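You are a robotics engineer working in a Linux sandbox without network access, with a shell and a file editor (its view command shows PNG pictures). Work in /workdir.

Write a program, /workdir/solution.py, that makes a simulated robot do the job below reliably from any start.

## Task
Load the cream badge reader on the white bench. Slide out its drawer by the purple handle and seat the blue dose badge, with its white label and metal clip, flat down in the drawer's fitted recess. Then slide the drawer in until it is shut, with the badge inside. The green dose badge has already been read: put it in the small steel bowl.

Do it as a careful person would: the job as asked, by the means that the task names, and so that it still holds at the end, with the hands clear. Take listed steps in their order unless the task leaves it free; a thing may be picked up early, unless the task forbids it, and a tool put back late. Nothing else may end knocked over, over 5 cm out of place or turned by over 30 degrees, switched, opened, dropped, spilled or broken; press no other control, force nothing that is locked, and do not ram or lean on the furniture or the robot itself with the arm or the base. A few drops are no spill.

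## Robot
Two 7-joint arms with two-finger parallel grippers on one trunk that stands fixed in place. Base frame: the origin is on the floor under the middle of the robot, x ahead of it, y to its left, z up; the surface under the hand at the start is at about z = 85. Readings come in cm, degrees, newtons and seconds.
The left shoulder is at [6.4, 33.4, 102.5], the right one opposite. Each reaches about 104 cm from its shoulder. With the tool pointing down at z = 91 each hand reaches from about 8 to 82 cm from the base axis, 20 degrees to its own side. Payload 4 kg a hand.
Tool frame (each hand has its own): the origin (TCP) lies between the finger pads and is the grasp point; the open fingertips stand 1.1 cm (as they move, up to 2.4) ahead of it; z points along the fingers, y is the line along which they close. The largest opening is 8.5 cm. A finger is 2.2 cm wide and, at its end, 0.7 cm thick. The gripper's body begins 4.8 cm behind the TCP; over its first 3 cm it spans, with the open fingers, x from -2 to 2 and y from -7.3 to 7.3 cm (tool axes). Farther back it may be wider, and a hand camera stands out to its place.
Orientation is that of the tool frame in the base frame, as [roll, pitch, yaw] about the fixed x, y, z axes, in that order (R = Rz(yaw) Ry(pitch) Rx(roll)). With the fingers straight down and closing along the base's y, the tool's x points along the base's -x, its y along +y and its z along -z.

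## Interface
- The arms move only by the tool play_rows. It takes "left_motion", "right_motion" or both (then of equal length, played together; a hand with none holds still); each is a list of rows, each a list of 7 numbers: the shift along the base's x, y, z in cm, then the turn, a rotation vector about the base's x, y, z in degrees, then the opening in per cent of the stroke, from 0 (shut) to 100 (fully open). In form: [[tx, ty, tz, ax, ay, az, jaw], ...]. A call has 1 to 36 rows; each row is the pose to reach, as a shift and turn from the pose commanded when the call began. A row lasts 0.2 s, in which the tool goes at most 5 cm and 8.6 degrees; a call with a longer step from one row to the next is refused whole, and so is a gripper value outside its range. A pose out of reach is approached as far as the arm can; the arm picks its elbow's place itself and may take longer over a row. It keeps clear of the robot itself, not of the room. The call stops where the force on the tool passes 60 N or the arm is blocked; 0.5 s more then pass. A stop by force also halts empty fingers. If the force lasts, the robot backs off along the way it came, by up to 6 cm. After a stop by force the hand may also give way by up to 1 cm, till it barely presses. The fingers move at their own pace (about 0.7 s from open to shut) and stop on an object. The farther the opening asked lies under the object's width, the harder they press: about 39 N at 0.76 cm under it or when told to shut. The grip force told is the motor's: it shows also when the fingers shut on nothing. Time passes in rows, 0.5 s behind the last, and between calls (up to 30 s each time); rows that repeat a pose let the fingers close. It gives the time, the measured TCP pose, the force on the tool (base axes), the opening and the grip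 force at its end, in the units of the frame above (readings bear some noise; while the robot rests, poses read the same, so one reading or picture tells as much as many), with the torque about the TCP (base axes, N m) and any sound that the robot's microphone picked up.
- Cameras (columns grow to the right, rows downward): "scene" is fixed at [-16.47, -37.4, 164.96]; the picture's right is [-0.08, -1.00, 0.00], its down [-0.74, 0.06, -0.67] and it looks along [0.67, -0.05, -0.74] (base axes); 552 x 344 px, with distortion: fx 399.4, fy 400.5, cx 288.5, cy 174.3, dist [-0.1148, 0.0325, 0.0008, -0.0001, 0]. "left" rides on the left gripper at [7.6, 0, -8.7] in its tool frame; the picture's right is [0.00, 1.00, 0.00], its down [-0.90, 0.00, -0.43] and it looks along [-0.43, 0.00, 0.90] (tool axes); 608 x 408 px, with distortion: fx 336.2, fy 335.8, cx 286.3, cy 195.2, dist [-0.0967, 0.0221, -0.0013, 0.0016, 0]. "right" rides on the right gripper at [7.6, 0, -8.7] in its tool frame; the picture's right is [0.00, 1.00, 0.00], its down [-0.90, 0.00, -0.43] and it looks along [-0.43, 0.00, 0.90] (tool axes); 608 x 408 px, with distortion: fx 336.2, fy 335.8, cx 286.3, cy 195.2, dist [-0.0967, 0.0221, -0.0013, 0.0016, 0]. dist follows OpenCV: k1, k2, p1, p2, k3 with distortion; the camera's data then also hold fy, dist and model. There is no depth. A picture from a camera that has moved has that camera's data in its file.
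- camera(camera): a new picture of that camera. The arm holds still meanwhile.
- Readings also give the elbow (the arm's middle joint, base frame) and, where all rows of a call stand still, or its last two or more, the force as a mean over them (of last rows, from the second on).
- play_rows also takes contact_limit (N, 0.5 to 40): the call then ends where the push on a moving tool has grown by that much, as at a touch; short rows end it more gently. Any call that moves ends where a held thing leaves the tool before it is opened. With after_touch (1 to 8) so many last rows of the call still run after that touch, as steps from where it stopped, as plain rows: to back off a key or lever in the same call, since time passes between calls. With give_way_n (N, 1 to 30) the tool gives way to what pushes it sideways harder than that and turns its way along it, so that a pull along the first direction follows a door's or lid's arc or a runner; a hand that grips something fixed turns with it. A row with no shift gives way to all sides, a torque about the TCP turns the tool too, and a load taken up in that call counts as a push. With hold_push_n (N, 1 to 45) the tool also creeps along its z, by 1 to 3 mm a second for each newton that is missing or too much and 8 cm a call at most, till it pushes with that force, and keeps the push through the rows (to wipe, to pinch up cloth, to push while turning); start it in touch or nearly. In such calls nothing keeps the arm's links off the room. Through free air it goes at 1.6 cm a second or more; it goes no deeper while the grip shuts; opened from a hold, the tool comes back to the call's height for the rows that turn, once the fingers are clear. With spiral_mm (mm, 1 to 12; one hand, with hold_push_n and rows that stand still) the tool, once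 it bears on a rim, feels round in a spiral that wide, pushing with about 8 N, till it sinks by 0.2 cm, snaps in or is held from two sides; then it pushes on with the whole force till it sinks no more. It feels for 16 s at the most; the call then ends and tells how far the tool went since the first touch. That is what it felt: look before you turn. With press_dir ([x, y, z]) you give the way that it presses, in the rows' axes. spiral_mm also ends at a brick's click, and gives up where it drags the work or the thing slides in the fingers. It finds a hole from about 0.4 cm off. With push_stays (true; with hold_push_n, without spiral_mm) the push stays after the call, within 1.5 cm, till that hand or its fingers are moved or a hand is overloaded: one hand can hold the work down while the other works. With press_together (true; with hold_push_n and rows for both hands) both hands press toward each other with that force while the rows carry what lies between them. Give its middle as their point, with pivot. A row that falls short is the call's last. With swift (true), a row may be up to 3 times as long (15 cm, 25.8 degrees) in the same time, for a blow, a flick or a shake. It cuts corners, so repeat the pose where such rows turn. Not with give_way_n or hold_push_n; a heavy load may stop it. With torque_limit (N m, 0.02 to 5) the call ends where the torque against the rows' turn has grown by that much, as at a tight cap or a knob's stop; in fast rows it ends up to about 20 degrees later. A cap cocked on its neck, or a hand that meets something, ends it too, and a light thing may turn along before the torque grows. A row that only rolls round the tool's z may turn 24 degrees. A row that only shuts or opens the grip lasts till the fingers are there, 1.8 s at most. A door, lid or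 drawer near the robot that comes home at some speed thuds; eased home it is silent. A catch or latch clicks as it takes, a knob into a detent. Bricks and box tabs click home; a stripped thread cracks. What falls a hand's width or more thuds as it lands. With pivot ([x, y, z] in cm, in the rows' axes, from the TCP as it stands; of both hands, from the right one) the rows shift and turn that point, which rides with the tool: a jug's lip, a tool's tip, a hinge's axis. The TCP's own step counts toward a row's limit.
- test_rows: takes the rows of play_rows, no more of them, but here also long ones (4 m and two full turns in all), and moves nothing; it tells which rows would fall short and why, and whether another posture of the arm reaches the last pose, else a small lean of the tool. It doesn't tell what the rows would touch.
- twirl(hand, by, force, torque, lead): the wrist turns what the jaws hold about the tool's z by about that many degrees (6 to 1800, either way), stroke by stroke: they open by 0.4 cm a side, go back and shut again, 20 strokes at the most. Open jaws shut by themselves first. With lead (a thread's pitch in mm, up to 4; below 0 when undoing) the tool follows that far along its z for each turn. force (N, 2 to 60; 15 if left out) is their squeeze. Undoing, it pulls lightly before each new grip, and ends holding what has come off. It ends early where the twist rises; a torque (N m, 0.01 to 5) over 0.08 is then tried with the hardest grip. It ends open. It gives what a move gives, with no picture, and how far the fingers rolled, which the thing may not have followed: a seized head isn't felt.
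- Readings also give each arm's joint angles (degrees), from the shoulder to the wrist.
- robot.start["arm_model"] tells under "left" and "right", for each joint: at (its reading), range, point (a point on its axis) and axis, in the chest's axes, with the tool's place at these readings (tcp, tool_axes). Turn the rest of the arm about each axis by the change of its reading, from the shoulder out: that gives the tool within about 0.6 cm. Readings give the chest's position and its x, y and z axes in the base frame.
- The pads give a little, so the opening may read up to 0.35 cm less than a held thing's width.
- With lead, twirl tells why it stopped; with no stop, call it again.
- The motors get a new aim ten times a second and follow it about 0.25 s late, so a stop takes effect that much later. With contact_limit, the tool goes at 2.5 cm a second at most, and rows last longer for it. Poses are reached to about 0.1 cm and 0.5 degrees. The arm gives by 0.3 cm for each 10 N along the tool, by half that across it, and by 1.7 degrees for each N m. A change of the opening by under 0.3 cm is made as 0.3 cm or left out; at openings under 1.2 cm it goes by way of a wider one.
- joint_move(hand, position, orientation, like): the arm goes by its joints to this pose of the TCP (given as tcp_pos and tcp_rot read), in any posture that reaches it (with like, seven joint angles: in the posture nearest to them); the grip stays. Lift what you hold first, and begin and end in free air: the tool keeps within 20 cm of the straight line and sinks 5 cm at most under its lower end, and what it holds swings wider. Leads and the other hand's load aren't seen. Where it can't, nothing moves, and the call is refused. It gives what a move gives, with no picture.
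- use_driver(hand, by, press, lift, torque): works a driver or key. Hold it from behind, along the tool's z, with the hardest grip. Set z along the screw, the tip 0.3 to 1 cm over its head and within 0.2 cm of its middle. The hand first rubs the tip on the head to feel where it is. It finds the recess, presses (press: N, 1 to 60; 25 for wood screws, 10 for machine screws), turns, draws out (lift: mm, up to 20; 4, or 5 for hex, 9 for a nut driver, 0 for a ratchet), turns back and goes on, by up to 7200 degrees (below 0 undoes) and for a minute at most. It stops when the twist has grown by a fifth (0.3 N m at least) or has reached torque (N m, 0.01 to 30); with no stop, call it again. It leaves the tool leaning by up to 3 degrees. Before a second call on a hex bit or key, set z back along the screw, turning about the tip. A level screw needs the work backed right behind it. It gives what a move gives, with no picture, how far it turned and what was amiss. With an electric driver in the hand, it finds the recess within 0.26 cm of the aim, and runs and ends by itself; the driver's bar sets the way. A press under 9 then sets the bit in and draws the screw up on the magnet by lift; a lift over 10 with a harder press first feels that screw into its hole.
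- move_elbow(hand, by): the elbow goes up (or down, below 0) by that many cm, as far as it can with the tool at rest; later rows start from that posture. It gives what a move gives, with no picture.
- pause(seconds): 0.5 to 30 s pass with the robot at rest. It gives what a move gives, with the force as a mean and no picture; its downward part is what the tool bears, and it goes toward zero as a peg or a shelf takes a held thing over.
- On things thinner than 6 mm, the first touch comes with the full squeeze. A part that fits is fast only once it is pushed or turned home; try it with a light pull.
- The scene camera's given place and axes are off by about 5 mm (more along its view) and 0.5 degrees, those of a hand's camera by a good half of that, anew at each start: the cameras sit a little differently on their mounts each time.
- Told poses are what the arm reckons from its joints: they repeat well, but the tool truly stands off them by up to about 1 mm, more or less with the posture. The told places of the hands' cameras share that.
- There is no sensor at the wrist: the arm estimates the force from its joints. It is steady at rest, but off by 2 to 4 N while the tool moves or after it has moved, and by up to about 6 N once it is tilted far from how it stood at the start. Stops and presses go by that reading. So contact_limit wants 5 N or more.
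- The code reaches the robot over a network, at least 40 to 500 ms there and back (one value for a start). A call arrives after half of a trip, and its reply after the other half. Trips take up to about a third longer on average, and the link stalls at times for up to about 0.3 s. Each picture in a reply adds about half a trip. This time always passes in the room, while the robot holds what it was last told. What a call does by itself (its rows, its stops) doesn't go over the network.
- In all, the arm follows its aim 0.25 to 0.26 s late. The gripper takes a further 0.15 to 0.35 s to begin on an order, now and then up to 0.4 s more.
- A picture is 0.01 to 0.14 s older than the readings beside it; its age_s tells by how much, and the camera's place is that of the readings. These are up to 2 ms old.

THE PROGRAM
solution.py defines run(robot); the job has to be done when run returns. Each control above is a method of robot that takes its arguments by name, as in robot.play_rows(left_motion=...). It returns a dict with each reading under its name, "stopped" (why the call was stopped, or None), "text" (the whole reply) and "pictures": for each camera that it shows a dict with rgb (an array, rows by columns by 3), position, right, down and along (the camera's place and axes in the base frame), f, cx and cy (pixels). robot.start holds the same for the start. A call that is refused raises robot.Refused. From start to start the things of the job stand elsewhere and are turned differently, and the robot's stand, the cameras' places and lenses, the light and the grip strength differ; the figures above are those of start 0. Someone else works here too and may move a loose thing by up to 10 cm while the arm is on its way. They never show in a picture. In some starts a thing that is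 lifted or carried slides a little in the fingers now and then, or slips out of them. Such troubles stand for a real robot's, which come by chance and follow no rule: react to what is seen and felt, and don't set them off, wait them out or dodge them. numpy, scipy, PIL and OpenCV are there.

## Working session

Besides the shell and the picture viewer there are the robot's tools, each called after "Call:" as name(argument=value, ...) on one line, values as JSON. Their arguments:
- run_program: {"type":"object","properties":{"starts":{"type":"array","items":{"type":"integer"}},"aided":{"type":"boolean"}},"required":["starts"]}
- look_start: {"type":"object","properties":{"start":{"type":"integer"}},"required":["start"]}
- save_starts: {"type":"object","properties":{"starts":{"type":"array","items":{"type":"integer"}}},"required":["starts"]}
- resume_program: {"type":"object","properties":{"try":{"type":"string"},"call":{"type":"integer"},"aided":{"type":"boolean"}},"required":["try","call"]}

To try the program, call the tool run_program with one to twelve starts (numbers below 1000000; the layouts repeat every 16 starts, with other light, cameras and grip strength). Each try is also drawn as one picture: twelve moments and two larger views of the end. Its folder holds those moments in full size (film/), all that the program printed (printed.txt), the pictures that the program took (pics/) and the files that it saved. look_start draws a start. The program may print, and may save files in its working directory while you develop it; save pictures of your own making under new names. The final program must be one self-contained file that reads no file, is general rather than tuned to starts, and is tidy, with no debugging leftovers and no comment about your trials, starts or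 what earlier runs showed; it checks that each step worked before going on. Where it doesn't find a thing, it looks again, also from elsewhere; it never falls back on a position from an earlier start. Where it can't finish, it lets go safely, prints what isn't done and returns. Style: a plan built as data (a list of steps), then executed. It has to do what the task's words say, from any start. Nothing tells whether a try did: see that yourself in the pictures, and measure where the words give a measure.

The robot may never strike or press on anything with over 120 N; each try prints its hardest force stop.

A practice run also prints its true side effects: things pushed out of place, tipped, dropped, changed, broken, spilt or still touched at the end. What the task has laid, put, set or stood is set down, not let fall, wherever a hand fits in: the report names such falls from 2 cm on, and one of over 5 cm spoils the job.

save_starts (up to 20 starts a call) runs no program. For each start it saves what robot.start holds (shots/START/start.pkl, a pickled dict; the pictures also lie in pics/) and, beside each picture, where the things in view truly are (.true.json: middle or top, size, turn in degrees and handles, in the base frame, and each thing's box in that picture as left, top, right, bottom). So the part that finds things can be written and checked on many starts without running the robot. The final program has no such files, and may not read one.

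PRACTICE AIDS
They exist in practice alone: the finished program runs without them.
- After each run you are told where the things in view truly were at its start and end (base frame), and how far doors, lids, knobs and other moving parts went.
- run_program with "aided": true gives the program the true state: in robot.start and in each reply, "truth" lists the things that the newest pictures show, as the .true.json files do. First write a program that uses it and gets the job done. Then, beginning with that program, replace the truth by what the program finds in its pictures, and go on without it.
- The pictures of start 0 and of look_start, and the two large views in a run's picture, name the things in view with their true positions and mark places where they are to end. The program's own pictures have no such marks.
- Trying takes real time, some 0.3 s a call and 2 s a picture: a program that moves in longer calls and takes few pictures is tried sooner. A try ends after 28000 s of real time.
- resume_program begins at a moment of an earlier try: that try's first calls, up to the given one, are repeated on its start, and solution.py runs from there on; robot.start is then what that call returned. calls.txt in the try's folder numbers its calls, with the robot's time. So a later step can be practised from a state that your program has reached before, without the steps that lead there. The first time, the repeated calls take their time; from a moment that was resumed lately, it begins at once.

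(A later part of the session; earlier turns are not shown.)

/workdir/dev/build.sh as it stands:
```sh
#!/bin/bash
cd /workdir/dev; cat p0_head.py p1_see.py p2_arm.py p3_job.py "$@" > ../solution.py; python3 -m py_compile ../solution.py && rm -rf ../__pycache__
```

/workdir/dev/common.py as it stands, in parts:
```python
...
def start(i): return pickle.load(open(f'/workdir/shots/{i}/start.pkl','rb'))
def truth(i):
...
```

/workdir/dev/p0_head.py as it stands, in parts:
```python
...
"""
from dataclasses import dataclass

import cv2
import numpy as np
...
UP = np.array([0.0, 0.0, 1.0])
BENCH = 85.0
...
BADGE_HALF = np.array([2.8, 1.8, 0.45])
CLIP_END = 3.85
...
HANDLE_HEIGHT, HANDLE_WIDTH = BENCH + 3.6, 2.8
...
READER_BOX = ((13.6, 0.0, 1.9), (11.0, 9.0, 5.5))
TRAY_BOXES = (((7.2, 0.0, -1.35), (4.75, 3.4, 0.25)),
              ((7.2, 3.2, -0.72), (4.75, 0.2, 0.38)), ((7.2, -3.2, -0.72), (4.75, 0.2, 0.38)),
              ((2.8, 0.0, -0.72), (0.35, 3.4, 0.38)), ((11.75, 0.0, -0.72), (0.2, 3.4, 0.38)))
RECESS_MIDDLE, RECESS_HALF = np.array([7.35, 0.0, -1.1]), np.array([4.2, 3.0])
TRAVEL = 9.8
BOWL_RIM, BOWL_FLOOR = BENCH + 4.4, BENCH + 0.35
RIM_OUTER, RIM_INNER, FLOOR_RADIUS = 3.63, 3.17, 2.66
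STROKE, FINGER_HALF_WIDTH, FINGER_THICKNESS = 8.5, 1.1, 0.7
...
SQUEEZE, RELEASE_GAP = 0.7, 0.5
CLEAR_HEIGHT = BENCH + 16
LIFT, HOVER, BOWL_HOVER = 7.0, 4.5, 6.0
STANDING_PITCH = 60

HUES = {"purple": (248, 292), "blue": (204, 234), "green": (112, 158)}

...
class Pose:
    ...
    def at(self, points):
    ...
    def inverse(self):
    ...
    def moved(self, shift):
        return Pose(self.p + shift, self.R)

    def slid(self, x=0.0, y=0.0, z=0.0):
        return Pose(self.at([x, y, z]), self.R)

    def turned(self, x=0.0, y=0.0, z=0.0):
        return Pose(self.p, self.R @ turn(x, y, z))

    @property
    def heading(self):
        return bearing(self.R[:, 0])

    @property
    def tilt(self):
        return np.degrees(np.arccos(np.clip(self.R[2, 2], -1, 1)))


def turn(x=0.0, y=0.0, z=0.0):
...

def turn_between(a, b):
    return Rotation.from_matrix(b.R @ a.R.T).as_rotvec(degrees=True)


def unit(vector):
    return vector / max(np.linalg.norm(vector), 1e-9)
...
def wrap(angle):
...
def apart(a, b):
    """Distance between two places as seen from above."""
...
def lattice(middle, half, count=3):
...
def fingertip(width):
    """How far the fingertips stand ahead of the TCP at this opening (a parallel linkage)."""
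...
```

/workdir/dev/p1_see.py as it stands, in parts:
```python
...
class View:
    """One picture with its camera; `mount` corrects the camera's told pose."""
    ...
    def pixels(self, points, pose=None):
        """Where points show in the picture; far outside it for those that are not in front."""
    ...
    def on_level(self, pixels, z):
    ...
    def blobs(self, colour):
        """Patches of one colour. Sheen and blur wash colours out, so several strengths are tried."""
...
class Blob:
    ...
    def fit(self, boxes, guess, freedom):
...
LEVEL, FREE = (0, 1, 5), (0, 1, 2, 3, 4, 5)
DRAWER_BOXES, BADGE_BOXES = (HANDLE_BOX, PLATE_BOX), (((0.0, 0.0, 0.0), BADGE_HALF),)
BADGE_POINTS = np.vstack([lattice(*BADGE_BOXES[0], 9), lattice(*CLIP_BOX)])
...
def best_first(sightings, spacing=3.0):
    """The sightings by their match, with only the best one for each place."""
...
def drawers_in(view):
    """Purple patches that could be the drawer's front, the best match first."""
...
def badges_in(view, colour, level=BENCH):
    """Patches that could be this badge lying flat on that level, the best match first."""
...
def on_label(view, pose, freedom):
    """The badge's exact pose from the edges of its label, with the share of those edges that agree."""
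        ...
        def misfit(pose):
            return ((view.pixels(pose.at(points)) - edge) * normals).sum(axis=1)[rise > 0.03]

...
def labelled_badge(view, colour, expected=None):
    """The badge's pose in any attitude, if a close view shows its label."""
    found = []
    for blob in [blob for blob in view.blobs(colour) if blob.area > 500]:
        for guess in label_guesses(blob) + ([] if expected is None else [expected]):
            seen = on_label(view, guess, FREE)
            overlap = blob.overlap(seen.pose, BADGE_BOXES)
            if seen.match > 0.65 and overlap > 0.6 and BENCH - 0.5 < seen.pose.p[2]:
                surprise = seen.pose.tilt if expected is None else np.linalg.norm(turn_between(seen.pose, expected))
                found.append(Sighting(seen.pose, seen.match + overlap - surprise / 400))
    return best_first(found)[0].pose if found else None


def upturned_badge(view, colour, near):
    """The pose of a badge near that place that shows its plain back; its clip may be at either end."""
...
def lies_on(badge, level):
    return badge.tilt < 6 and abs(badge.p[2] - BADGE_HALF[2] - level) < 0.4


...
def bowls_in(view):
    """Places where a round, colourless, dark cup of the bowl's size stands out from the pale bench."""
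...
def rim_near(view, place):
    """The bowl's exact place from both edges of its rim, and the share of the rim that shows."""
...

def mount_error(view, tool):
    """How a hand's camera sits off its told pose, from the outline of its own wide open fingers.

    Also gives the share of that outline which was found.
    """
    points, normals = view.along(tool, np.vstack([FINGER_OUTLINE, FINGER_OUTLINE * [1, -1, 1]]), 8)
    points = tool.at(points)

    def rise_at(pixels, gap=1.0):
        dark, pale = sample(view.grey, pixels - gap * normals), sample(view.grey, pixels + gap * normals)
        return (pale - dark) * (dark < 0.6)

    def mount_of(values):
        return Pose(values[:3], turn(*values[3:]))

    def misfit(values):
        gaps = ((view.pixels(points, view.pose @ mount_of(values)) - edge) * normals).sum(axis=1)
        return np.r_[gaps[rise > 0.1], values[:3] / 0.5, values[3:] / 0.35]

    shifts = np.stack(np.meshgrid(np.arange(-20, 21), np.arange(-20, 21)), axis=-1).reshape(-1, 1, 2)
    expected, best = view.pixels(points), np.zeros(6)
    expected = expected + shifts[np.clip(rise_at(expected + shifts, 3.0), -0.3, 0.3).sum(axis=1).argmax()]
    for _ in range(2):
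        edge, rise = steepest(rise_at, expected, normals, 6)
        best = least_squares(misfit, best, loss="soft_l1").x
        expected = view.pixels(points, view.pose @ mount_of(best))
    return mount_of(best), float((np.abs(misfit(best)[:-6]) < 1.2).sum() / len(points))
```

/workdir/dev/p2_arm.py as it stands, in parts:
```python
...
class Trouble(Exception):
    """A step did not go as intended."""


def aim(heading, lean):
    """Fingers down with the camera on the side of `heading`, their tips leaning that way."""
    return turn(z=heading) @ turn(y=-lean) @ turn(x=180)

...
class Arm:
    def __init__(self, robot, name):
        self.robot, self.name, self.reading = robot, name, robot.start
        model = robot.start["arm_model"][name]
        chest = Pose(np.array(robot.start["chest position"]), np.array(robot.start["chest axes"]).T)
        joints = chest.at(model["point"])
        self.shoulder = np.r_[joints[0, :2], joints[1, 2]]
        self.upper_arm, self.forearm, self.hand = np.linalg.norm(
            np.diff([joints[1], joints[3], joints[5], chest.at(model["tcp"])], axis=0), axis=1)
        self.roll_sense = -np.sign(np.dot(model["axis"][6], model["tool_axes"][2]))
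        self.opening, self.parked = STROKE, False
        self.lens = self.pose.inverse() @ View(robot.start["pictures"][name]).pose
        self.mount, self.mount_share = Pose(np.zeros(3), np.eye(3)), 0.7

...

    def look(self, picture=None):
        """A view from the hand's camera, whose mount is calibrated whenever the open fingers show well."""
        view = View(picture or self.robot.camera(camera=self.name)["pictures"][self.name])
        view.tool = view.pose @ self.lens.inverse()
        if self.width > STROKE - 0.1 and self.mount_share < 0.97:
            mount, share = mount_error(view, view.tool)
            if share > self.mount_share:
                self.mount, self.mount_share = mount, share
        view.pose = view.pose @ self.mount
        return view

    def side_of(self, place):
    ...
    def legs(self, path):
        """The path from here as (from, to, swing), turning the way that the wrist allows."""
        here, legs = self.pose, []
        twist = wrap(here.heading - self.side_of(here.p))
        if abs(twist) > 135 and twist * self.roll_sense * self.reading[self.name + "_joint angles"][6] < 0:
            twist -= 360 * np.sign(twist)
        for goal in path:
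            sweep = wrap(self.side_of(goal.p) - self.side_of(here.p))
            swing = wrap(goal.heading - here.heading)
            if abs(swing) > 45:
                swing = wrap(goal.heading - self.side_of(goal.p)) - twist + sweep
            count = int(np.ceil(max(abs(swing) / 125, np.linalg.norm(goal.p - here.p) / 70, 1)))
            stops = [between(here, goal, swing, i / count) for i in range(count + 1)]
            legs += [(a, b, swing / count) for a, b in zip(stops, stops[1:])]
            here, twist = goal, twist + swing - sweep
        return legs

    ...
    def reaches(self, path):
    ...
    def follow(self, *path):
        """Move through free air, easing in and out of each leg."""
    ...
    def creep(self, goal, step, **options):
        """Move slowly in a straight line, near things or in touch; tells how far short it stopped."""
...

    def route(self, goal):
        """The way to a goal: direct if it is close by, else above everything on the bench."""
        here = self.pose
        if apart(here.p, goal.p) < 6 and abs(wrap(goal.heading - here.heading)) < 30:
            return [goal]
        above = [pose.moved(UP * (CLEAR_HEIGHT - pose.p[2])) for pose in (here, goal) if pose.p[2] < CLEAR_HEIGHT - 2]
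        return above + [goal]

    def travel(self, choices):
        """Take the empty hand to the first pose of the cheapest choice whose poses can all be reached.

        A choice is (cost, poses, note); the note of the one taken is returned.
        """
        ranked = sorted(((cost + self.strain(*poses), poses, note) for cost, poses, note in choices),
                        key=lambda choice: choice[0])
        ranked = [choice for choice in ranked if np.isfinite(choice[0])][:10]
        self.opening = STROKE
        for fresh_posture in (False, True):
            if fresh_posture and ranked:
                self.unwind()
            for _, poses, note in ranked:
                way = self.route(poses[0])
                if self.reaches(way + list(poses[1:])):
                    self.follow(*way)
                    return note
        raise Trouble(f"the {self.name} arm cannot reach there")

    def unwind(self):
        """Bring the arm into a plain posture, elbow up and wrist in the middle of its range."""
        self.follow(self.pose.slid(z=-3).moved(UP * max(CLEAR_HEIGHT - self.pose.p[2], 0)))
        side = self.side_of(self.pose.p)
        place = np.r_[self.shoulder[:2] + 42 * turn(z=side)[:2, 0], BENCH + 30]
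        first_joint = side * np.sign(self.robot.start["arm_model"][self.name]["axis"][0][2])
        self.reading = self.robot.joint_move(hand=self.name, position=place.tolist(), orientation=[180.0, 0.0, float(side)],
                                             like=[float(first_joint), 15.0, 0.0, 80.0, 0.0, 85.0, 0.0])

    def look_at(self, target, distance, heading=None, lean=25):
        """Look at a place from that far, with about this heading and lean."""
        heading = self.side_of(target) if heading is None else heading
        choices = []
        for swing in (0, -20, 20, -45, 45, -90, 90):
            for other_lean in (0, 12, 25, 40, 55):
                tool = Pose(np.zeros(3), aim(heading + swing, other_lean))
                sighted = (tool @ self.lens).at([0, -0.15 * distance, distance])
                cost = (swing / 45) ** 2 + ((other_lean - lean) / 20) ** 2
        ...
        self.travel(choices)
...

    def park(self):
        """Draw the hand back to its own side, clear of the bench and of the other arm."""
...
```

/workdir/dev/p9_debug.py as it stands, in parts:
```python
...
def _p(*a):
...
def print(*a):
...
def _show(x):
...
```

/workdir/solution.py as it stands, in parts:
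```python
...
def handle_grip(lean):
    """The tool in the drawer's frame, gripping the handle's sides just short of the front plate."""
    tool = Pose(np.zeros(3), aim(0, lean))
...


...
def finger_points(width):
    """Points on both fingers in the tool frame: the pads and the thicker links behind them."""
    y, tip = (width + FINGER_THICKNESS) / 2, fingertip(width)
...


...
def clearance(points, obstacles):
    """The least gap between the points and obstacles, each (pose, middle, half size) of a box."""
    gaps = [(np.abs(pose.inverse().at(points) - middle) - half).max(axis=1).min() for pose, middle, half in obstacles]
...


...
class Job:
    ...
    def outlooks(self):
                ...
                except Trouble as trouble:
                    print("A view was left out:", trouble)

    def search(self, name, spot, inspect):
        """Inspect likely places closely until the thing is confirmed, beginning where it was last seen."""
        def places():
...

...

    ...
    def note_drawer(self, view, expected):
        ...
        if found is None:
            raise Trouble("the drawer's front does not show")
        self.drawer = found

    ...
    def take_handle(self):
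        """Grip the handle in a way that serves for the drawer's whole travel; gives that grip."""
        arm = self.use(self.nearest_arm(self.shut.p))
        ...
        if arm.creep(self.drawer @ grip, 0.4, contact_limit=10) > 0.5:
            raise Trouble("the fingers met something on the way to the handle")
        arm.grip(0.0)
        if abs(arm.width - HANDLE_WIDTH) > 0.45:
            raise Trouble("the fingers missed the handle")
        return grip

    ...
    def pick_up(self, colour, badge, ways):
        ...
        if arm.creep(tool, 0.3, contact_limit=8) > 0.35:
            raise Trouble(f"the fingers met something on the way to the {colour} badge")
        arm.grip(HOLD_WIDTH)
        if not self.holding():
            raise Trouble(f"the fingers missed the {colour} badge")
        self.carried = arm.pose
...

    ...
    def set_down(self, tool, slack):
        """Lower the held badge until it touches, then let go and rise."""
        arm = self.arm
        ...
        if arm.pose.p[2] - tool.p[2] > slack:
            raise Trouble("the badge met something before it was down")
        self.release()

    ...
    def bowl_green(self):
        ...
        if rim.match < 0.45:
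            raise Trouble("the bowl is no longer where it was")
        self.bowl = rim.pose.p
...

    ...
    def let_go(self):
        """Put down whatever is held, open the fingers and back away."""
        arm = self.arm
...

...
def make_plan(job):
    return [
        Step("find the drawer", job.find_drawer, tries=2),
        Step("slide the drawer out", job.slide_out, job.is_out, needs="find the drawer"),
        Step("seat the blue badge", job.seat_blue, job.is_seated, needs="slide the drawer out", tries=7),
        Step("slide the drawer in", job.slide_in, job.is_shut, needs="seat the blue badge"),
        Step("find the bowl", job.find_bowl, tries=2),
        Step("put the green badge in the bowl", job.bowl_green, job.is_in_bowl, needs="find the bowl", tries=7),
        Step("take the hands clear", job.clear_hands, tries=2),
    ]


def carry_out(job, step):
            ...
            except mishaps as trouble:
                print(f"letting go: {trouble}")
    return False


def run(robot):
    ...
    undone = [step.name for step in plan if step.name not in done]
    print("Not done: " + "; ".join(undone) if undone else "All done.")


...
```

```bash
cd /workdir/dev; python3 - <<'E'
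p='p0_head.py'; s=open(p).read()
s=s.replace("from dataclasses import dataclass\n","from dataclasses import dataclass\nfrom itertools import product\n")
s=s.replace('''HUES = {''','''LABEL_BLOOM = 0.25  # pixels by which a white edge seems to spread
HUES = {''')
open(p,'w').write(s)

p='p1_see.py'; s=open(p).read()
s=s.replace("* normals).sum(axis=1)[rise > 0.03]","* normals).sum(axis=1)[rise > 0.03] + LABEL_BLOOM")
s=s.replace("if blob.area > 500]:","if blob.area > 500 and blob.whole]:")
s=s.replace('''    return badge.tilt < 6 and abs(badge.p[2] - BADGE_HALF[2] - level) < 0.4
''','''    return badge.tilt < 12 and abs(badge.p[2] - BADGE_HALF[2] - level) < 0.75


def laid_flat(view, badge, level):
    """The exact pose of a labelled badge that is known to lie on this level."""
    place = view.on_level(view.pixels(badge.p), level + BADGE_HALF[2])[0]
    return on_label(view, Pose(place, turn(z=badge.heading)), LEVEL).pose
''')
s=s.replace('''def mount_error(view, tool):''','''def likely_places(name, views):
    """Where the named thing may be, judging by these views; the best match first."""
    if name == "drawer":
        return best_first([seen for view in views for seen in drawers_in(view) if seen.match > 0.55])
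    if name == "bowl":
        return best_first([seen for view in views for seen in bowls_in(view) if seen.match > 0.4])
    return best_first([seen for view in views for seen in badges_in(view, name) if seen.match > 0.5])


def mount_error(view, tool):''')
open(p,'w').write(s)

p='p2_arm.py'; s=open(p).read()
s=s.replace('''def turn_between(a, b):
    return Rotation.from_matrix(b.R @ a.R.T).as_rotvec(degrees=True)


''','')
s=s.replace('''    """A step did not go as intended."""
''','''    """A step did not go as intended."""


class NoWay(Trouble):
    """None of the ways offered can be taken."""
''')
s=s.replace('''        self.roll_sense = -np.sign(np.dot(model["axis"][6], model["tool_axes"][2]))
''','''        self.swivel_sense = np.sign(model["axis"][0][2])
        self.roll_sense = -np.sign(np.dot(model["axis"][6], model["tool_axes"][2]))
''')
s=s.replace('''    def look(self, picture=None):''','''    @property
    def joints(self):
        return self.reading[self.name + "_joint angles"]

    def look(self, picture=None):''')
s=s.replace('self.reading[self.name + "_joint angles"][6] < 0','self.joints[6] < 0')
a=s.index('    def route(self'); b=s.index('    def travel(self')
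s=s[:a]+'''    def raised(self, pose):
        """The pose at a height clear of everything on the bench, drawn in as far as the reach demands."""
        pose = pose.moved(UP * max(CLEAR_HEIGHT - pose.p[2], 0))
        wrist = pose.at([0, 0, -self.hand]) - self.shoulder
        radius = np.sqrt(max((self.upper_arm + self.forearm - 1.5) ** 2 - wrist[2] ** 2, 0))
        return pose.moved(-unit(wrist * [1, 1, 0]) * max(np.hypot(*wrist[:2]) - radius, 0))

    def route(self, goal):
        """The way to a goal: direct if it is close by, else above everything on the bench."""
        here = self.pose
        if apart(here.p, goal.p) < 6 and np.linalg.norm(turn_between(here, goal)) < 35:
            return [goal]
        return [self.raised(pose) for pose in (here, goal) if pose.p[2] < CLEAR_HEIGHT - 2] + [goal]

'''+s[b:]
s=s.replace('''        raise Trouble(f"the {self.name} arm cannot reach there")''','''        raise NoWay(f"the {self.name} arm has no way there")''')
a=s.index('        self.follow(self.pose.slid(z=-3)'); b=s.index('    def look_at')
s=s[:a]+'''        if self.pose.p[2] < CLEAR_HEIGHT + 4:
            self.creep(self.raised(self.pose.moved(UP * (CLEAR_HEIGHT + 6 - self.pose.p[2]))), 1.5)
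        if self.pose.p[2] < CLEAR_HEIGHT:
            raise Trouble(f"the {self.name} hand cannot rise")
        side = self.side_of(self.pose.p)
        place = np.r_[self.shoulder[:2] + 38 * turn(z=side)[:2, 0], BENCH + 30]
        self.parked = False
        self.reading = self.robot.joint_move(
            hand=self.name, position=place.tolist(), orientation=[180.0, 0.0, float(side)],
            like=[float(side * self.swivel_sense), 5.0, 0.0, 80.0, 0.0, 95.0, 0.0])

'''+s[b:]
open(p,'w').write(s)
E
cat > p3_job.py <<'E'

# ---------------------------------------------------------------- grasps and clearances

@dataclass
class Grasp:
    tool: Pose      # in the badge's frame
    span: float     # the badge's size between the fingers
    opening: float  # on the way in


def pinch(badge, lean, backwards, along=0.0, by_ends=False, sink=0.33, play=1.3):
    """A grasp from above by the long sides or by the ends, the fingertips `sink` below the badge's middle."""
    closing = badge.R[:, 0 if by_ends else 1] * (-1 if backwards else 1)
    ahead = unit(np.cross(closing, UP))
    frame = Pose(badge.at([along * np.sign(ahead @ badge.R[:, 0]), 0, 0]), np.c_[ahead, closing, np.cross(ahead, closing)])
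    span = BADGE_HALF[0] + CLIP_END if by_ends else 2 * BADGE_HALF[1]
    tool = Pose(np.zeros(3), aim(0, lean))
    lowest_corner = tool.at([-np.sign(lean) * FINGER_HALF_WIDTH, 0, fingertip(span)])
    return Grasp(badge.inverse() @ frame @ tool.moved(-sink * UP - lowest_corner), span, STROKE if by_ends else span + play)


def backed_off(tool, distance):
    """The tool lifted as steeply as it can be without its fingers moving sideways."""
    closing = tool.R[:, 1]
    return tool.moved(distance * unit(UP - closing * closing[2]))


def handle_grip(lean):
    """The tool in the drawer's frame, gripping the handle's sides just short of the front plate."""
    tool = Pose(np.zeros(3), aim(0, lean))
    foremost_corner = tool.at([FINGER_HALF_WIDTH, 0, fingertip(HANDLE_WIDTH)])
    return tool.moved(np.array([1.15, 0, 0.1]) - foremost_corner)


def finger_points(width):
    """Points on both fingers in the tool frame: the pads and the thicker links behind them."""
    y, tip = (width + FINGER_THICKNESS) / 2, fingertip(width)
    one = np.vstack([lattice((0, y, tip - 1.0), (FINGER_HALF_WIDTH, FINGER_THICKNESS / 2, 1.0), 5),
                     lattice((0, y + 0.5, tip - 2.4), (0.8, 0.4, 1.2)),
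                     lattice((0, y + 1.5, tip - 4.8), (1.4, 1.5, 1.2))])
    return np.vstack([one, one * [1, -1, 1]])


def hand_points(width):
    """Points on the fingers, the gripper's body, the wrist and the camera."""
    return np.vstack([finger_points(width), lattice((0, 0, -6.3), (2, 6.5, 1.5), 5),
                      lattice((0, 0, -14), (4.5, 4.5, 5), 5), lattice((8.2, 0, -10), (2.6, 2.6, 2.2))])


def clearance(points, obstacles):
    """The least gap between the points and obstacles, each (pose, middle, half size) of a box."""
    gaps = [(np.abs(pose.inverse().at(points) - middle) - half).max(axis=1).min() for pose, middle, half in obstacles]
    return min(gaps, default=np.inf)


def crowding(badge, grasp, obstacles):
    """The cost of the hand's nearness to other things in this grasp; infinite if it would hit one."""
    tool = badge @ grasp.tool
    stages = ((grasp.span, 0), (grasp.opening, 0), (grasp.opening, 1), (grasp.opening, 2.5), (STROKE, 5), (STROKE, 9))
    points = np.vstack([backed_off(tool, rise).at(hand_points(width)) for width, rise in stages])
    gap = clearance(points, obstacles)
    return 4 * max(1.0 - gap, 0) if min(gap, points[:, 2].min() - BENCH) > -0.15 else np.inf


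def bowl_boxes(place):
    """Four crossed boxes that together stand for the round bowl."""
    return [(Pose(place, turn(z=angle)), (0, 0, -2.2), (3.45, 1.45, 2.2)) for angle in (0, 45, 90, 135)]


def stood_in_bowl(held):
    """The tool's pose, about the bowl's axis, with the held badge standing steeply on the bowl's floor."""
    clip_down = held.R[:, 0] @ [1, 0, 1] > 0
    badge = Pose(np.zeros(3), turn(y=STANDING_PITCH)).turned(z=0 if clip_down else 180)
    badge = badge.moved(UP * (BOWL_FLOOR - badge.at(BADGE_POINTS)[:, 2].min()))
    tool = badge @ held.inverse()
    points = np.vstack([badge.at(BADGE_POINTS), tool.at(finger_points(2 * BADGE_HALF[1] + RELEASE_GAP))])
    points = points[points[:, 2] < BOWL_RIM + 0.2]
    wall = np.interp(points[:, 2], (BOWL_FLOOR, BOWL_RIM), (FLOOR_RADIUS, RIM_INNER))
    shift = max(np.arange(-3, 3, 0.05), key=lambda x: (wall - np.hypot(points[:, 0] + x, points[:, 1])).min())
    return tool.moved([shift, 0, 0])


def put_down_poses(grasp):
    """Ways to leave a held badge on the bench so that it ends label up, each (cost, badge's pose).

    It is laid flat, or stood just short of upright so that it tips over.
    """
    for cost, roll, pitch in ((0, 0, 0), (3, 66, 0), (3, -66, 0), (4, 0, 70), (4, 0, -70)):
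        badge = Pose(np.zeros(3), turn(x=roll, y=pitch))
        tool = badge @ grasp.tool
        underside = badge.at(BADGE_POINTS)[:, 2].min()
        hang = max(underside - tool.at(hand_points(grasp.span))[:, 2].min(), 0)
        if tool.R[2, 2] < -0.25 and hang < (0.01 if cost else 1.0):
            yield cost + hang, badge.moved(UP * (BENCH - underside + hang))


# ---------------------------------------------------------------- the job

@dataclass
class Load:
    colour: str
    span: float
    held: Pose    # the badge in the tool frame
    refuge: Pose  # where the badge can be put down if the step fails


class Job:
    def __init__(self, robot):
        self.robot = robot
        self.arms = [Arm(robot, name) for name in ("left", "right")]
        self.arm = self.load = self.view = None
        self.shut = self.drawer = self.bowl = None
        self.last_seen, self.first_lay, self.dropped = {}, {}, {}

    # ---- choosing an arm and finding things

    def survey(self):
        pictures = self.robot.start["pictures"]
        views = [View(pictures["scene"])] + [arm.look(pictures[arm.name]) for arm in self.arms]
        for name in ("drawer", "blue", "green", "bowl"):
            for seen in likely_places(name, views)[:1]:
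                self.last_seen[name] = seen.pose

    def nearest_arm(self, *places):
        def effort(arm):
            return max(apart(arm.shoulder, place) for place in places) - 6 * (arm is self.arm)
        return min(self.arms, key=effort)

    def use(self, arm):
        for other in self.arms:
            if other is not arm:
                other.park()
        if arm is not self.arm and abs(arm.joints[0]) > 100:
            self.arm = arm
            arm.unwind()
        self.arm = arm
        return arm

    def scene(self):
        return View(self.robot.camera(camera="scene")["pictures"]["scene"])

    def outlooks(self):
        """Ever more views of the bench: the scene with the arms drawn back, then sweeps with the hands."""
        for arm in self.arms:
            arm.park()
        yield self.scene()
        for arm, side in product(self.arms[::-1], (0, -45, 45)):
            target = np.r_[arm.shoulder[:2] + 55 * turn(z=side)[:2, 0], BENCH]
            try:
                yield self.use(arm).look_at(target, 45, lean=40)
            except NoWay as trouble:
                print("A view was left out:", trouble)

    def search(self, name, inspect):
        """Inspect likely places closely until the thing is confirmed, beginning where it was last seen."""
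        def places():
            if name in self.last_seen:
                yield self.last_seen[name]
            for view in self.outlooks():
                yield from (seen.pose for seen in likely_places(name, [view])[:3])

        tried = []
        for place in places():
            if all(apart(place.p, other.p) > 4 for other in tried):
                tried.append(place)
                try:
                    found = inspect(place)
                except NoWay:
                    continue
                if found is not None:
                    self.last_seen[name] = found
                    return found
        raise Trouble(f"not found: {name}")

    def reader_boxes(self):
        if self.drawer is None:
            return []
        return [(self.shut, *READER_BOX)] + [(self.drawer, *box) for box in DRAWER_BOXES + TRAY_BOXES]

    def obstacles(self, colour):
        """Boxes for the reader, the bowl and the other badge, as the latest view shows them if it does."""
        others = badges_in(self.view, "green" if colour == "blue" else "blue")
        boxes = self.reader_boxes() + [(seen.pose, *BADGE_BOXES[0]) for seen in others if seen.match > 0.6]
        bowls = [seen.pose for seen in bowls_in(self.view) if seen.match > 0.4] or [self.last_seen.get("bowl")]
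        return boxes + [box for bowl in bowls if bowl is not None for box in bowl_boxes(bowl.p)]

    # ---- the drawer

    def find_drawer(self):
        def inspect(guess):
            arm = self.use(self.nearest_arm(guess.p))
            found = drawers_in(arm.look_at(guess.p, 28, guess.heading, lean=40))
            return found[0].pose if found and found[0].match > 0.85 else None

        self.drawer = self.shut = self.search("drawer", inspect)

    def measure_drawer(self, view):
        """Note the drawer's pose if its front shows clearly; tells whether it did."""
        found = best_first([blob.fit(DRAWER_BOXES, self.drawer, LEVEL) for blob in view.blobs("purple") if blob.area > 1500])
        if not found or found[0].match < 0.88:
            found = drawers_in(view)
        if not found or found[0].match < 0.88:
            return False
        self.drawer = found[0].pose
        return True

    def see_drawer(self):
        """Measure the drawer from here, else from further off; tells whether the hand stayed."""
        if self.measure_drawer(self.arm.look()):
            return True
        if self.measure_drawer(self.arm.look_at(self.drawer.p, 28, self.drawer.heading, lean=40)):
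            return False
        raise Trouble("the drawer's front does not show")

    def drawn_out(self):
        return -self.shut.inverse().at(self.drawer.p)[0]

    def take_handle(self):
        """Grip the handle in a way that serves for the drawer's whole travel; gives that grip."""
        arm = self.use(self.nearest_arm(self.shut.p))
        expected, choices = self.drawer, []
        for lean in range(30, 75, 5):
            grip = handle_grip(lean)
            poses = [end @ grip for end in (self.drawer, self.shut, self.shut.slid(x=-TRAVEL))]
            choices.append((((lean - 45) / 20) ** 2, [poses[0].slid(z=-5), *poses, poses[2].slid(z=-5)], grip))
        grip = arm.travel(choices)
        stayed = self.see_drawer()
        if expected is self.shut:
            self.shut = self.drawer
        if not stayed or apart(self.drawer.p, expected.p) > 1.5:
            arm.follow(*arm.route((self.drawer @ grip).slid(z=-5)))
        arm.opening = HANDLE_WIDTH + 1.8
        arm.follow((self.drawer @ grip).slid(z=-3))
        if arm.creep(self.drawer @ grip, 0.4, contact_limit=10) > 0.5:
            raise Trouble("the fingers met something on the way to the handle")
        arm.grip(0.0)
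        if abs(arm.width - HANDLE_WIDTH) > 0.45:
            raise Trouble("the fingers missed the handle")
        return grip

    def leave_handle(self, grip):
        arm = self.arm
        self.drawer = Pose(np.r_[(arm.pose @ grip.inverse()).p[:2], HANDLE_HEIGHT], self.drawer.R)
        arm.grip(HANDLE_WIDTH + 1.8)
        arm.follow((self.drawer @ grip).slid(z=-5))
        arm.grip(STROKE)
        self.see_drawer()

    def slide_out(self):
        grip = self.take_handle()
        arm, inwards = self.arm, self.drawer.R[:, 0]
        goal = arm.pose.moved(-inwards * (TRAVEL - self.drawn_out()))
        if TRAVEL - self.drawn_out() > 2:
            arm.creep(goal.moved(inwards * 1.5), 0.5, give_way_n=6)
        arm.creep(arm.pose.moved(inwards * ((goal.p - arm.pose.p) @ inwards)), 0.25, contact_limit=15)
        self.leave_handle(grip)

    def is_out(self):
        return self.drawn_out() > TRAVEL - 0.8

    def slide_in(self):
        """Ease the drawer in, and press ever more firmly until its catch clicks."""
        grip = self.take_handle()
        arm, inwards = self.arm, self.drawer.R[:, 0]
        home = arm.pose.moved(inwards * self.drawn_out())

        def left():
            return (home.p - arm.pose.p) @ inwards

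        if left() > 1.5:
            arm.creep(arm.pose.moved(inwards * (left() - 1.0)), 0.45, give_way_n=6)
        for push in (12, 25, 40):
            arm.creep(arm.pose.moved(inwards * (left() + 0.25 + 0.025 * push)), 0.12, contact_limit=push)
            if left() < 0.2 and "click" in str(arm.reading.get("heard")):
                break
        self.leave_handle(grip)

    def is_shut(self):
        return self.drawn_out() < 0.15

    # ---- handling a badge

    def badge_in(self, view, colour):
        badge = labelled_badge(view, colour)
        if badge is None:
            return upturned_badge(view, colour, self.dropped[colour]) if colour in self.dropped else None
        return laid_flat(view, badge, BENCH) if lies_on(badge, BENCH) else badge

    def find_badge(self, colour, arm_for):
        def inspect(guess):
            """Look at the place, follow up a glimpse of the badge's colour and try other angles."""
            for swing, lean in ((0, 25), (0, 25), (-60, 12), (60, 12), (0, 55)):
                arm = self.use(arm_for(guess.p))
                self.view = arm.look_at(guess.p, 27, arm.side_of(guess.p) + swing, lean)
                found = self.badge_in(self.view, colour)
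                if found is not None:
                    if apart(found.p, guess.p) < 8:
                        return found
                    guess = found
                    continue
                glimpses = [seen.pose for seen in badges_in(self.view, colour)
                            if seen.match > 0.3 and apart(seen.pose.p, guess.p) < 16]
                if not glimpses and colour not in self.dropped:
                    return None
                guess = (glimpses + [guess])[0]

        badge = self.search(colour, inspect)
        self.first_lay.setdefault(colour, badge.p)
        return badge

    def take(self, colour, arm_for, ways_for):
        """Find a badge and pick it up in one of its ways, first moving it if it lies too awkwardly for those."""
        for _ in range(3):
            badge = self.find_badge(colour, arm_for)
            obstacles = self.obstacles(colour)
            try:
                return self.pick_up(colour, badge, ways_for(badge, obstacles) if lies_on(badge, BENCH) else [])
            except NoWay:
                self.move_to_clear_spot(colour, badge, obstacles)
        raise Trouble(f"the {colour} badge still lies awkwardly")

    def pick_up(self, colour, badge, ways):
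        """Pick the badge up in the best of the ways, each (cost, grasp, onward poses); gives those poses."""
        arm, choices = self.arm, []
        for cost, grasp, onward in ways:
            tool = badge @ grasp.tool
            choices.append((cost, [backed_off(tool, 5), tool, tool.moved(UP * LIFT), *onward], (grasp, onward)))
        grasp, onward = arm.travel(choices)
        seen = self.badge_in(arm.look(), colour)
        if seen is not None and seen.tilt > 120 and seen.R[:, 0] @ badge.R[:, 0] < 0:
            seen = seen.turned(z=180)
        if seen is None or apart(seen.p, badge.p) > 1.2 or np.linalg.norm(turn_between(seen, badge)) > 15:
            raise Trouble(f"the {colour} badge is not as it was seen before")
        tool = seen @ grasp.tool
        arm.opening = grasp.opening
        arm.follow(backed_off(tool, 2.5))
        if arm.creep(tool, 0.3, contact_limit=8) > 0.45:
            raise Trouble(f"the fingers met something on the way to the {colour} badge")
        arm.grip(grasp.span - SQUEEZE)
        self.load = Load(colour, grasp.span, arm.pose.inverse() @ seen, seen)
        if not self.holding():
            raise Trouble(f"the fingers missed the {colour} badge")
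        arm.follow(arm.pose.moved(UP * max(BENCH + LIFT + BADGE_HALF[2] - seen.p[2], 4)))
        return onward

    def move_to_clear_spot(self, colour, badge, obstacles):
        """Lay a badge that leans, lies upturned or is hemmed in on the bench between its first place and the reader."""
        first = self.first_lay[colour] * [1, 1, 0]
        front = first if self.shut is None else self.shut.at([-TRAVEL - 8, 0, 0]) * [1, 1, 0]
        spot = max((first + share * (front - first) for share in (0, 0.25, 0.5, 0.75, 1)),
                   key=lambda place: min(clearance([place + UP * (BENCH + 1)], obstacles), 12))
        ways = []
        for by_ends, backwards, lean, (sink, play) in product((False, True), (False, True), range(-45, 61, 15),
                                                              ((0.33, 1.3), (0.33, 0.7), (0.1, 1.3), (0.1, 0.7))):
            grasp = pinch(badge, lean, backwards, 0.0, by_ends, sink, play)
            cost = crowding(badge, grasp, obstacles) + by_ends + abs(lean) / 40 + 8 * (0.33 - sink) + (1.3 - play)
            for (extra, rest), heading in product(put_down_poses(grasp) if np.isfinite(cost) else (), range(0, 360, 45)):
                final = Pose(spot, turn(z=heading)) @ rest @ grasp.tool
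                swing = abs(wrap(final.heading - (badge @ grasp.tool).heading))
                ways.append((cost + extra + swing / 150, grasp, [final.moved(UP * LIFT), final]))
        above, final = self.pick_up(colour, badge, ways)
        self.load.refuge = final @ self.load.held
        self.arm.follow(above, final.moved(UP * 1.5))
        self.set_down(final, 1.3)
        self.last_seen[colour] = Pose(spot + UP * BENCH, np.eye(3))

    def holding(self):
        return self.load is not None and abs(self.arm.width - self.load.span) < 0.35

    def in_hand(self):
        """Look how the badge sits in the fingers now; gives the view."""
        view, load = self.arm.look(), self.load
        badge = labelled_badge(view, load.colour, view.tool @ load.held) if self.holding() else None
        if badge is None or np.linalg.norm(badge.p - view.tool.p) > 6.5:
            raise Trouble(f"the {load.colour} badge is not in the fingers as it should be")
        load.held = view.tool.inverse() @ badge
        return view

    def set_down(self, tool, slack):
        """Lower the held badge until it touches, then let go and rise."""
        arm = self.arm
        arm.creep(tool.moved(-UP * slack), 0.15, contact_limit=7)
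        if not self.holding():
            raise Trouble("the badge slipped out")
        if arm.pose.p[2] - tool.p[2] > slack:
            raise Trouble("the badge met something before it was down")
        self.release()

    def release(self):
        arm = self.arm
        arm.grip(self.load.span + RELEASE_GAP)
        self.dropped[self.load.colour], self.load = arm.pose.p, None
        arm.creep(arm.pose.moved(UP * 5), 0.6)
        arm.grip(STROKE)

    # ---- the blue badge

    def seating_pose(self, held):
        """The tool's pose with the held badge, clip included, in the middle of the recess."""
        clip_ahead = held.R[:, 0] @ [1, 0, 1] > 0
        seat = self.drawer.slid(*RECESS_MIDDLE).slid(z=BADGE_HALF[2]).turned(z=0 if clip_ahead else 180)
        return seat.slid(x=(BADGE_HALF[0] - CLIP_END) / 2) @ held.inverse()

    def ways_to_seat(self, badge, obstacles):
        for lean, backwards in product(range(25, 55, 5), (False, True)):
            grasp = pinch(badge, lean, backwards, along=-0.3)
            final = self.seating_pose(grasp.tool.inverse())
            above = final.moved(UP * HOVER)
            yield (((lean - 30) / 12) ** 2 + crowding(badge, grasp, obstacles), grasp,
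                   [above.moved(-14 * self.drawer.R[:, 0]), above, final])

    def seat_blue(self):
        if not self.is_out():
            self.slide_out()
        arm = self.nearest_arm(self.shut.p)
        arm.follow(self.take("blue", lambda place: arm, self.ways_to_seat)[0])
        self.measure_drawer(self.in_hand())
        if not self.is_out():
            raise Trouble("the drawer is no longer out")
        for heights in ((HOVER, 2.0), (1.5,)):
            tool = self.seating_pose(self.load.held)
            path = [tool.moved(UP * height) for height in heights]
            if clearance(tool.at(hand_points(self.arm.width)), self.reader_boxes()) < -0.4 or not arm.reaches(path + [tool]):
                raise Trouble("the badge has slid too far in the fingers")
            arm.follow(*path)
            if len(heights) > 1:
                self.in_hand()
        self.set_down(tool, 0.5)

    def is_seated(self):
        recess = self.drawer.slid(*RECESS_MIDDLE)
        arm = self.use(self.nearest_arm(self.shut.p))
        view = arm.look() if apart(arm.pose.p, recess.p) < 4 else arm.look_at(recess.p, 24, recess.heading, lean=35)
        badge = labelled_badge(view, "blue")
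        if badge is None or not lies_on(badge, recess.p[2]):
            return False
        outline = recess.inverse().at(badge.at(BADGE_POINTS))[:, :2]
        return bool(np.all(np.abs(outline) < RECESS_HALF + 0.15))

    # ---- the green badge

    def find_bowl(self):
        def inspect(guess):
            arm = self.use(self.nearest_arm(guess.p, self.last_seen.get("green", guess).p))
            for _ in range(3):
                found = bowls_in(arm.look_at(guess.p, 26))
                if not found or found[0].match < 0.15:
                    return None
                if found[0].match > 0.5 and apart(found[0].pose.p, guess.p) < 5:
                    return found[0].pose
                guess = found[0].pose

        self.bowl = self.search("bowl", inspect).p

    def ways_to_bowl(self, badge, obstacles):
        for lean, backwards in product((45, 35), (False, True)):
            grasp = pinch(badge, lean, backwards, along=-1.8)
            cost = (45 - lean) / 10 + 0.7 * (not backwards) + crowding(badge, grasp, obstacles)
            tool = stood_in_bowl(grasp.tool.inverse())
            for heading in self.arm.side_of(self.bowl) + np.arange(-150, 151, 30):
                final = Pose(self.bowl * [1, 1, 0], turn(z=heading)) @ tool
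                swing = abs(wrap(heading - (badge @ grasp.tool).heading))
                yield cost + swing / 150, grasp, [final.moved(UP * BOWL_HOVER), final]

    def bowl_green(self):
        if self.bowl is None:
            self.find_bowl()
        above, _ = self.take("green", lambda place: self.nearest_arm(place, self.bowl), self.ways_to_bowl)
        arm = self.arm
        arm.follow(arm.pose.moved(UP * (above.p[2] - arm.pose.p[2])), above)
        rim = self.rim_in(self.in_hand())
        if rim.match < 0.45:
            self.bowl = None
            raise Trouble("the bowl is no longer where it was")
        self.bowl = rim.pose.p
        tool = Pose(self.bowl * [1, 1, 0], turn(z=above.heading)) @ stood_in_bowl(self.load.held)
        arm.follow(tool.moved(UP * (BOWL_RIM - BOWL_FLOOR + 0.5)))
        self.set_down(tool, 1.2)

    def rim_in(self, view):
        return rim_near(view, self.bowl)

    def is_in_bowl(self):
        if self.bowl is None or "green" not in self.dropped or apart(self.dropped["green"], self.bowl) > 10:
            return False
        view = self.arm.look_at(self.bowl, 24, self.arm.pose.heading)
        rim = self.rim_in(view)
        if rim.match < 0.5:
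            self.bowl = None
            return False
        self.last_seen["bowl"], self.bowl = rim.pose, rim.pose.p
        badge = labelled_badge(view, "green")
        if badge is not None:
            return apart(badge.p, self.bowl) < 2.2 and badge.p[2] < BOWL_RIM - 0.2
        lying_across = any(seen.match > 0.9 for seen in badges_in(view, "green", BOWL_RIM))
        return not lying_across and any(apart(view.on_level(blob.middle, BOWL_RIM - 1.5)[0], self.bowl) < 1.8
                                        for blob in view.blobs("green") if blob.area > 600)

    # ---- ending

    def put_back(self):
        """Set the held badge down at its refuge, or failing that right below the hand."""
        arm = self.arm
        tool = self.load.refuge @ self.load.held.inverse()
        try:
            arm.follow(arm.pose.moved(UP * max(BENCH + 13 - arm.pose.p[2], 0)), tool.moved(UP * LIFT))
        except Trouble as trouble:
            print("putting the badge back:", trouble)
        if self.holding():
            arm.creep(arm.pose.moved(UP * (tool.p[2] - 1.0 - arm.pose.p[2])), 0.25, contact_limit=7)

    def let_go(self):
        """Put down whatever is held, open the fingers and back away."""
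        arm = self.arm
        if self.holding():
            self.put_back()
        if self.load is not None:
            self.last_seen[self.load.colour] = Pose(np.r_[arm.pose.p[:2], BENCH], np.eye(3))
            self.release()
        elif arm is not None and arm.opening < STROKE:
            arm.grip(min(arm.width + 0.6, STROKE))
            arm.creep(arm.pose.slid(z=-5), 0.6)
            arm.grip(STROKE)

    def clear_hands(self):
        for arm in self.arms:
            arm.park()


# ---------------------------------------------------------------- the plan

@dataclass
class Step:
    name: str
    act: callable
    check: callable = None
    needs: str = None
    tries: int = 3


def make_plan(job):
    return [
        Step("look over the bench", job.survey, tries=1),
        Step("find the drawer", job.find_drawer, tries=2),
        Step("slide the drawer out", job.slide_out, job.is_out, needs="find the drawer"),
        Step("seat the blue badge", job.seat_blue, job.is_seated, needs="slide the drawer out", tries=8),
        Step("slide the drawer in", job.slide_in, job.is_shut, needs="seat the blue badge"),
        Step("put the green badge in the bowl", job.bowl_green, job.is_in_bowl, tries=8),
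        Step("take the hands clear", job.clear_hands, tries=2),
    ]


def attempt(job, name, action):
    """The action's result, or False once a mishap has been told."""
    try:
        return action()
    except (Trouble, job.robot.Refused, ValueError, cv2.error) as mishap:
        print(f"{name}: {mishap}")
        return False


def carry_out(job, step):
    for _ in range(step.tries):
        acted = attempt(job, step.name, step.act) is not False
        if not acted:
            attempt(job, "letting go", job.let_go)
        if acted if step.check is None else attempt(job, step.name, step.check):
            return True
    return False


def run(robot):
    job, done = Job(robot), []
    plan = make_plan(job)
    for step in plan:
        if step.needs in (None, *done) and carry_out(job, step):
            done.append(step.name)
    undone = [step.name for step in plan if step.name not in done]
    print("Not done: " + "; ".join(undone) if undone else "All done.")
E
sed -i "s/for _n in 'measure_drawer.*split():/for _n in 'badge_in is_seated is_in_bowl is_out is_shut search rim_in'.split():/" p9_debug.py
cat >> p9_debug.py <<'E'
def _after(name,get):
    f=getattr(Job,name)
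    def w(s,*a,**k):
        r=f(s,*a,**k); _p('     ',name,'->',r if isinstance(r,bool) else '',_show(get(s))); return r
    setattr(Job,name,w)
_after('measure_drawer',lambda s:s.drawer); _after('in_hand',lambda s:s.load.held)
_after('survey',lambda s:str({k:v.p.round().tolist() for k,v in s.last_seen.items()}))
E
./build.sh p9_debug.py
cat > t_sur.py <<'E'
from common import *
import sys
exec(open('p2_arm.py').read()+open('p3_job.py').read())
class R: pass
for i in map(int,sys.argv[1:]):
    r=R(); r.start=start(i); j=Job(r); T=truth(i); t0=time.time()
    views=[View(r.start['pictures']['scene'])]+[a.look(r.start['pictures'][a.name]) for a in j.arms]
    out=[]
    for n,tn in (('drawer','badge reader drawer'),('blue','blue dose badge'),('green','green dose badge'),('bowl','steel gallipot')):
        L=likely_places(n,views)
        out.append(n+' '+' '.join(f"{s.match:.2f}@{apart(s.pose.p,T[tn]['centre']) if tn in T else -1:.0f}" for s in L[:3]))
    print(i,' | '.join(out),f'{time.time()-t0:.0f}s')
E
python3 t_sur.py $(seq 0 15)
```

```text
0 drawer 0.96@4 | blue 0.97@1 0.73@46 | green 0.97@0 | bowl 0.88@1 2s
1 drawer 0.95@4 | blue 0.98@0 0.70@78 | green 0.94@1 0.55@58 | bowl 0.95@0 2s
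2 drawer 0.95@5 | blue 0.96@1 0.60@30 0.54@73 | green 0.95@0 | bowl 0.86@1 2s
3 drawer 0.84@6 | blue 0.97@1 0.80@72 0.56@3 | green 0.97@0 0.55@55 | bowl 0.94@1 2s
4 drawer 0.96@5 | blue 0.95@1 0.56@42 | green 0.93@1 0.62@56 | bowl 1.00@1 0.47@7 2s
5 drawer 0.94@5 | blue 0.95@0 0.80@29 | green 0.97@1 | bowl 1.00@0 2s
6 drawer 0.90@4 | blue 0.95@1 0.58@39 0.57@36 | green 0.97@0 0.63@50 0.53@50 | bowl 0.98@1 2s
7 drawer 0.87@5 | blue 0.97@0 0.58@36 | green 0.97@1 0.58@51 | bowl 0.98@0 2s
8 drawer 0.94@4 | blue 0.98@0 0.68@76 0.52@45 | green 0.97@1 | bowl 0.98@0 2s
9 drawer 0.90@5 | blue 0.97@1 0.59@26 | green 0.97@1 | bowl 0.87@0 2s
10 drawer 0.94@4 | blue 0.98@1 | green 0.97@1 | bowl 0.97@1 2s
11 drawer 0.95@5 | blue 0.97@1 0.66@66 0.55@41 | green 0.97@0 0.52@56 | bowl 1.00@0 2s
12 drawer 0.95@5 | blue 0.98@0 | green 0.97@1 | bowl 0.85@1 2s
13 drawer 0.93@5 | blue 0.97@0 0.71@81 0.58@30 | green 0.96@1 0.52@43 | bowl 0.98@0 2s
14 drawer 0.93@4 | blue 0.97@1 | green 0.96@1 | bowl 0.98@0 3s
15 drawer 0.96@5 | blue 0.97@1 0.51@33 | green 0.97@1 0.51@47 | bowl 1.00@1 2s
```

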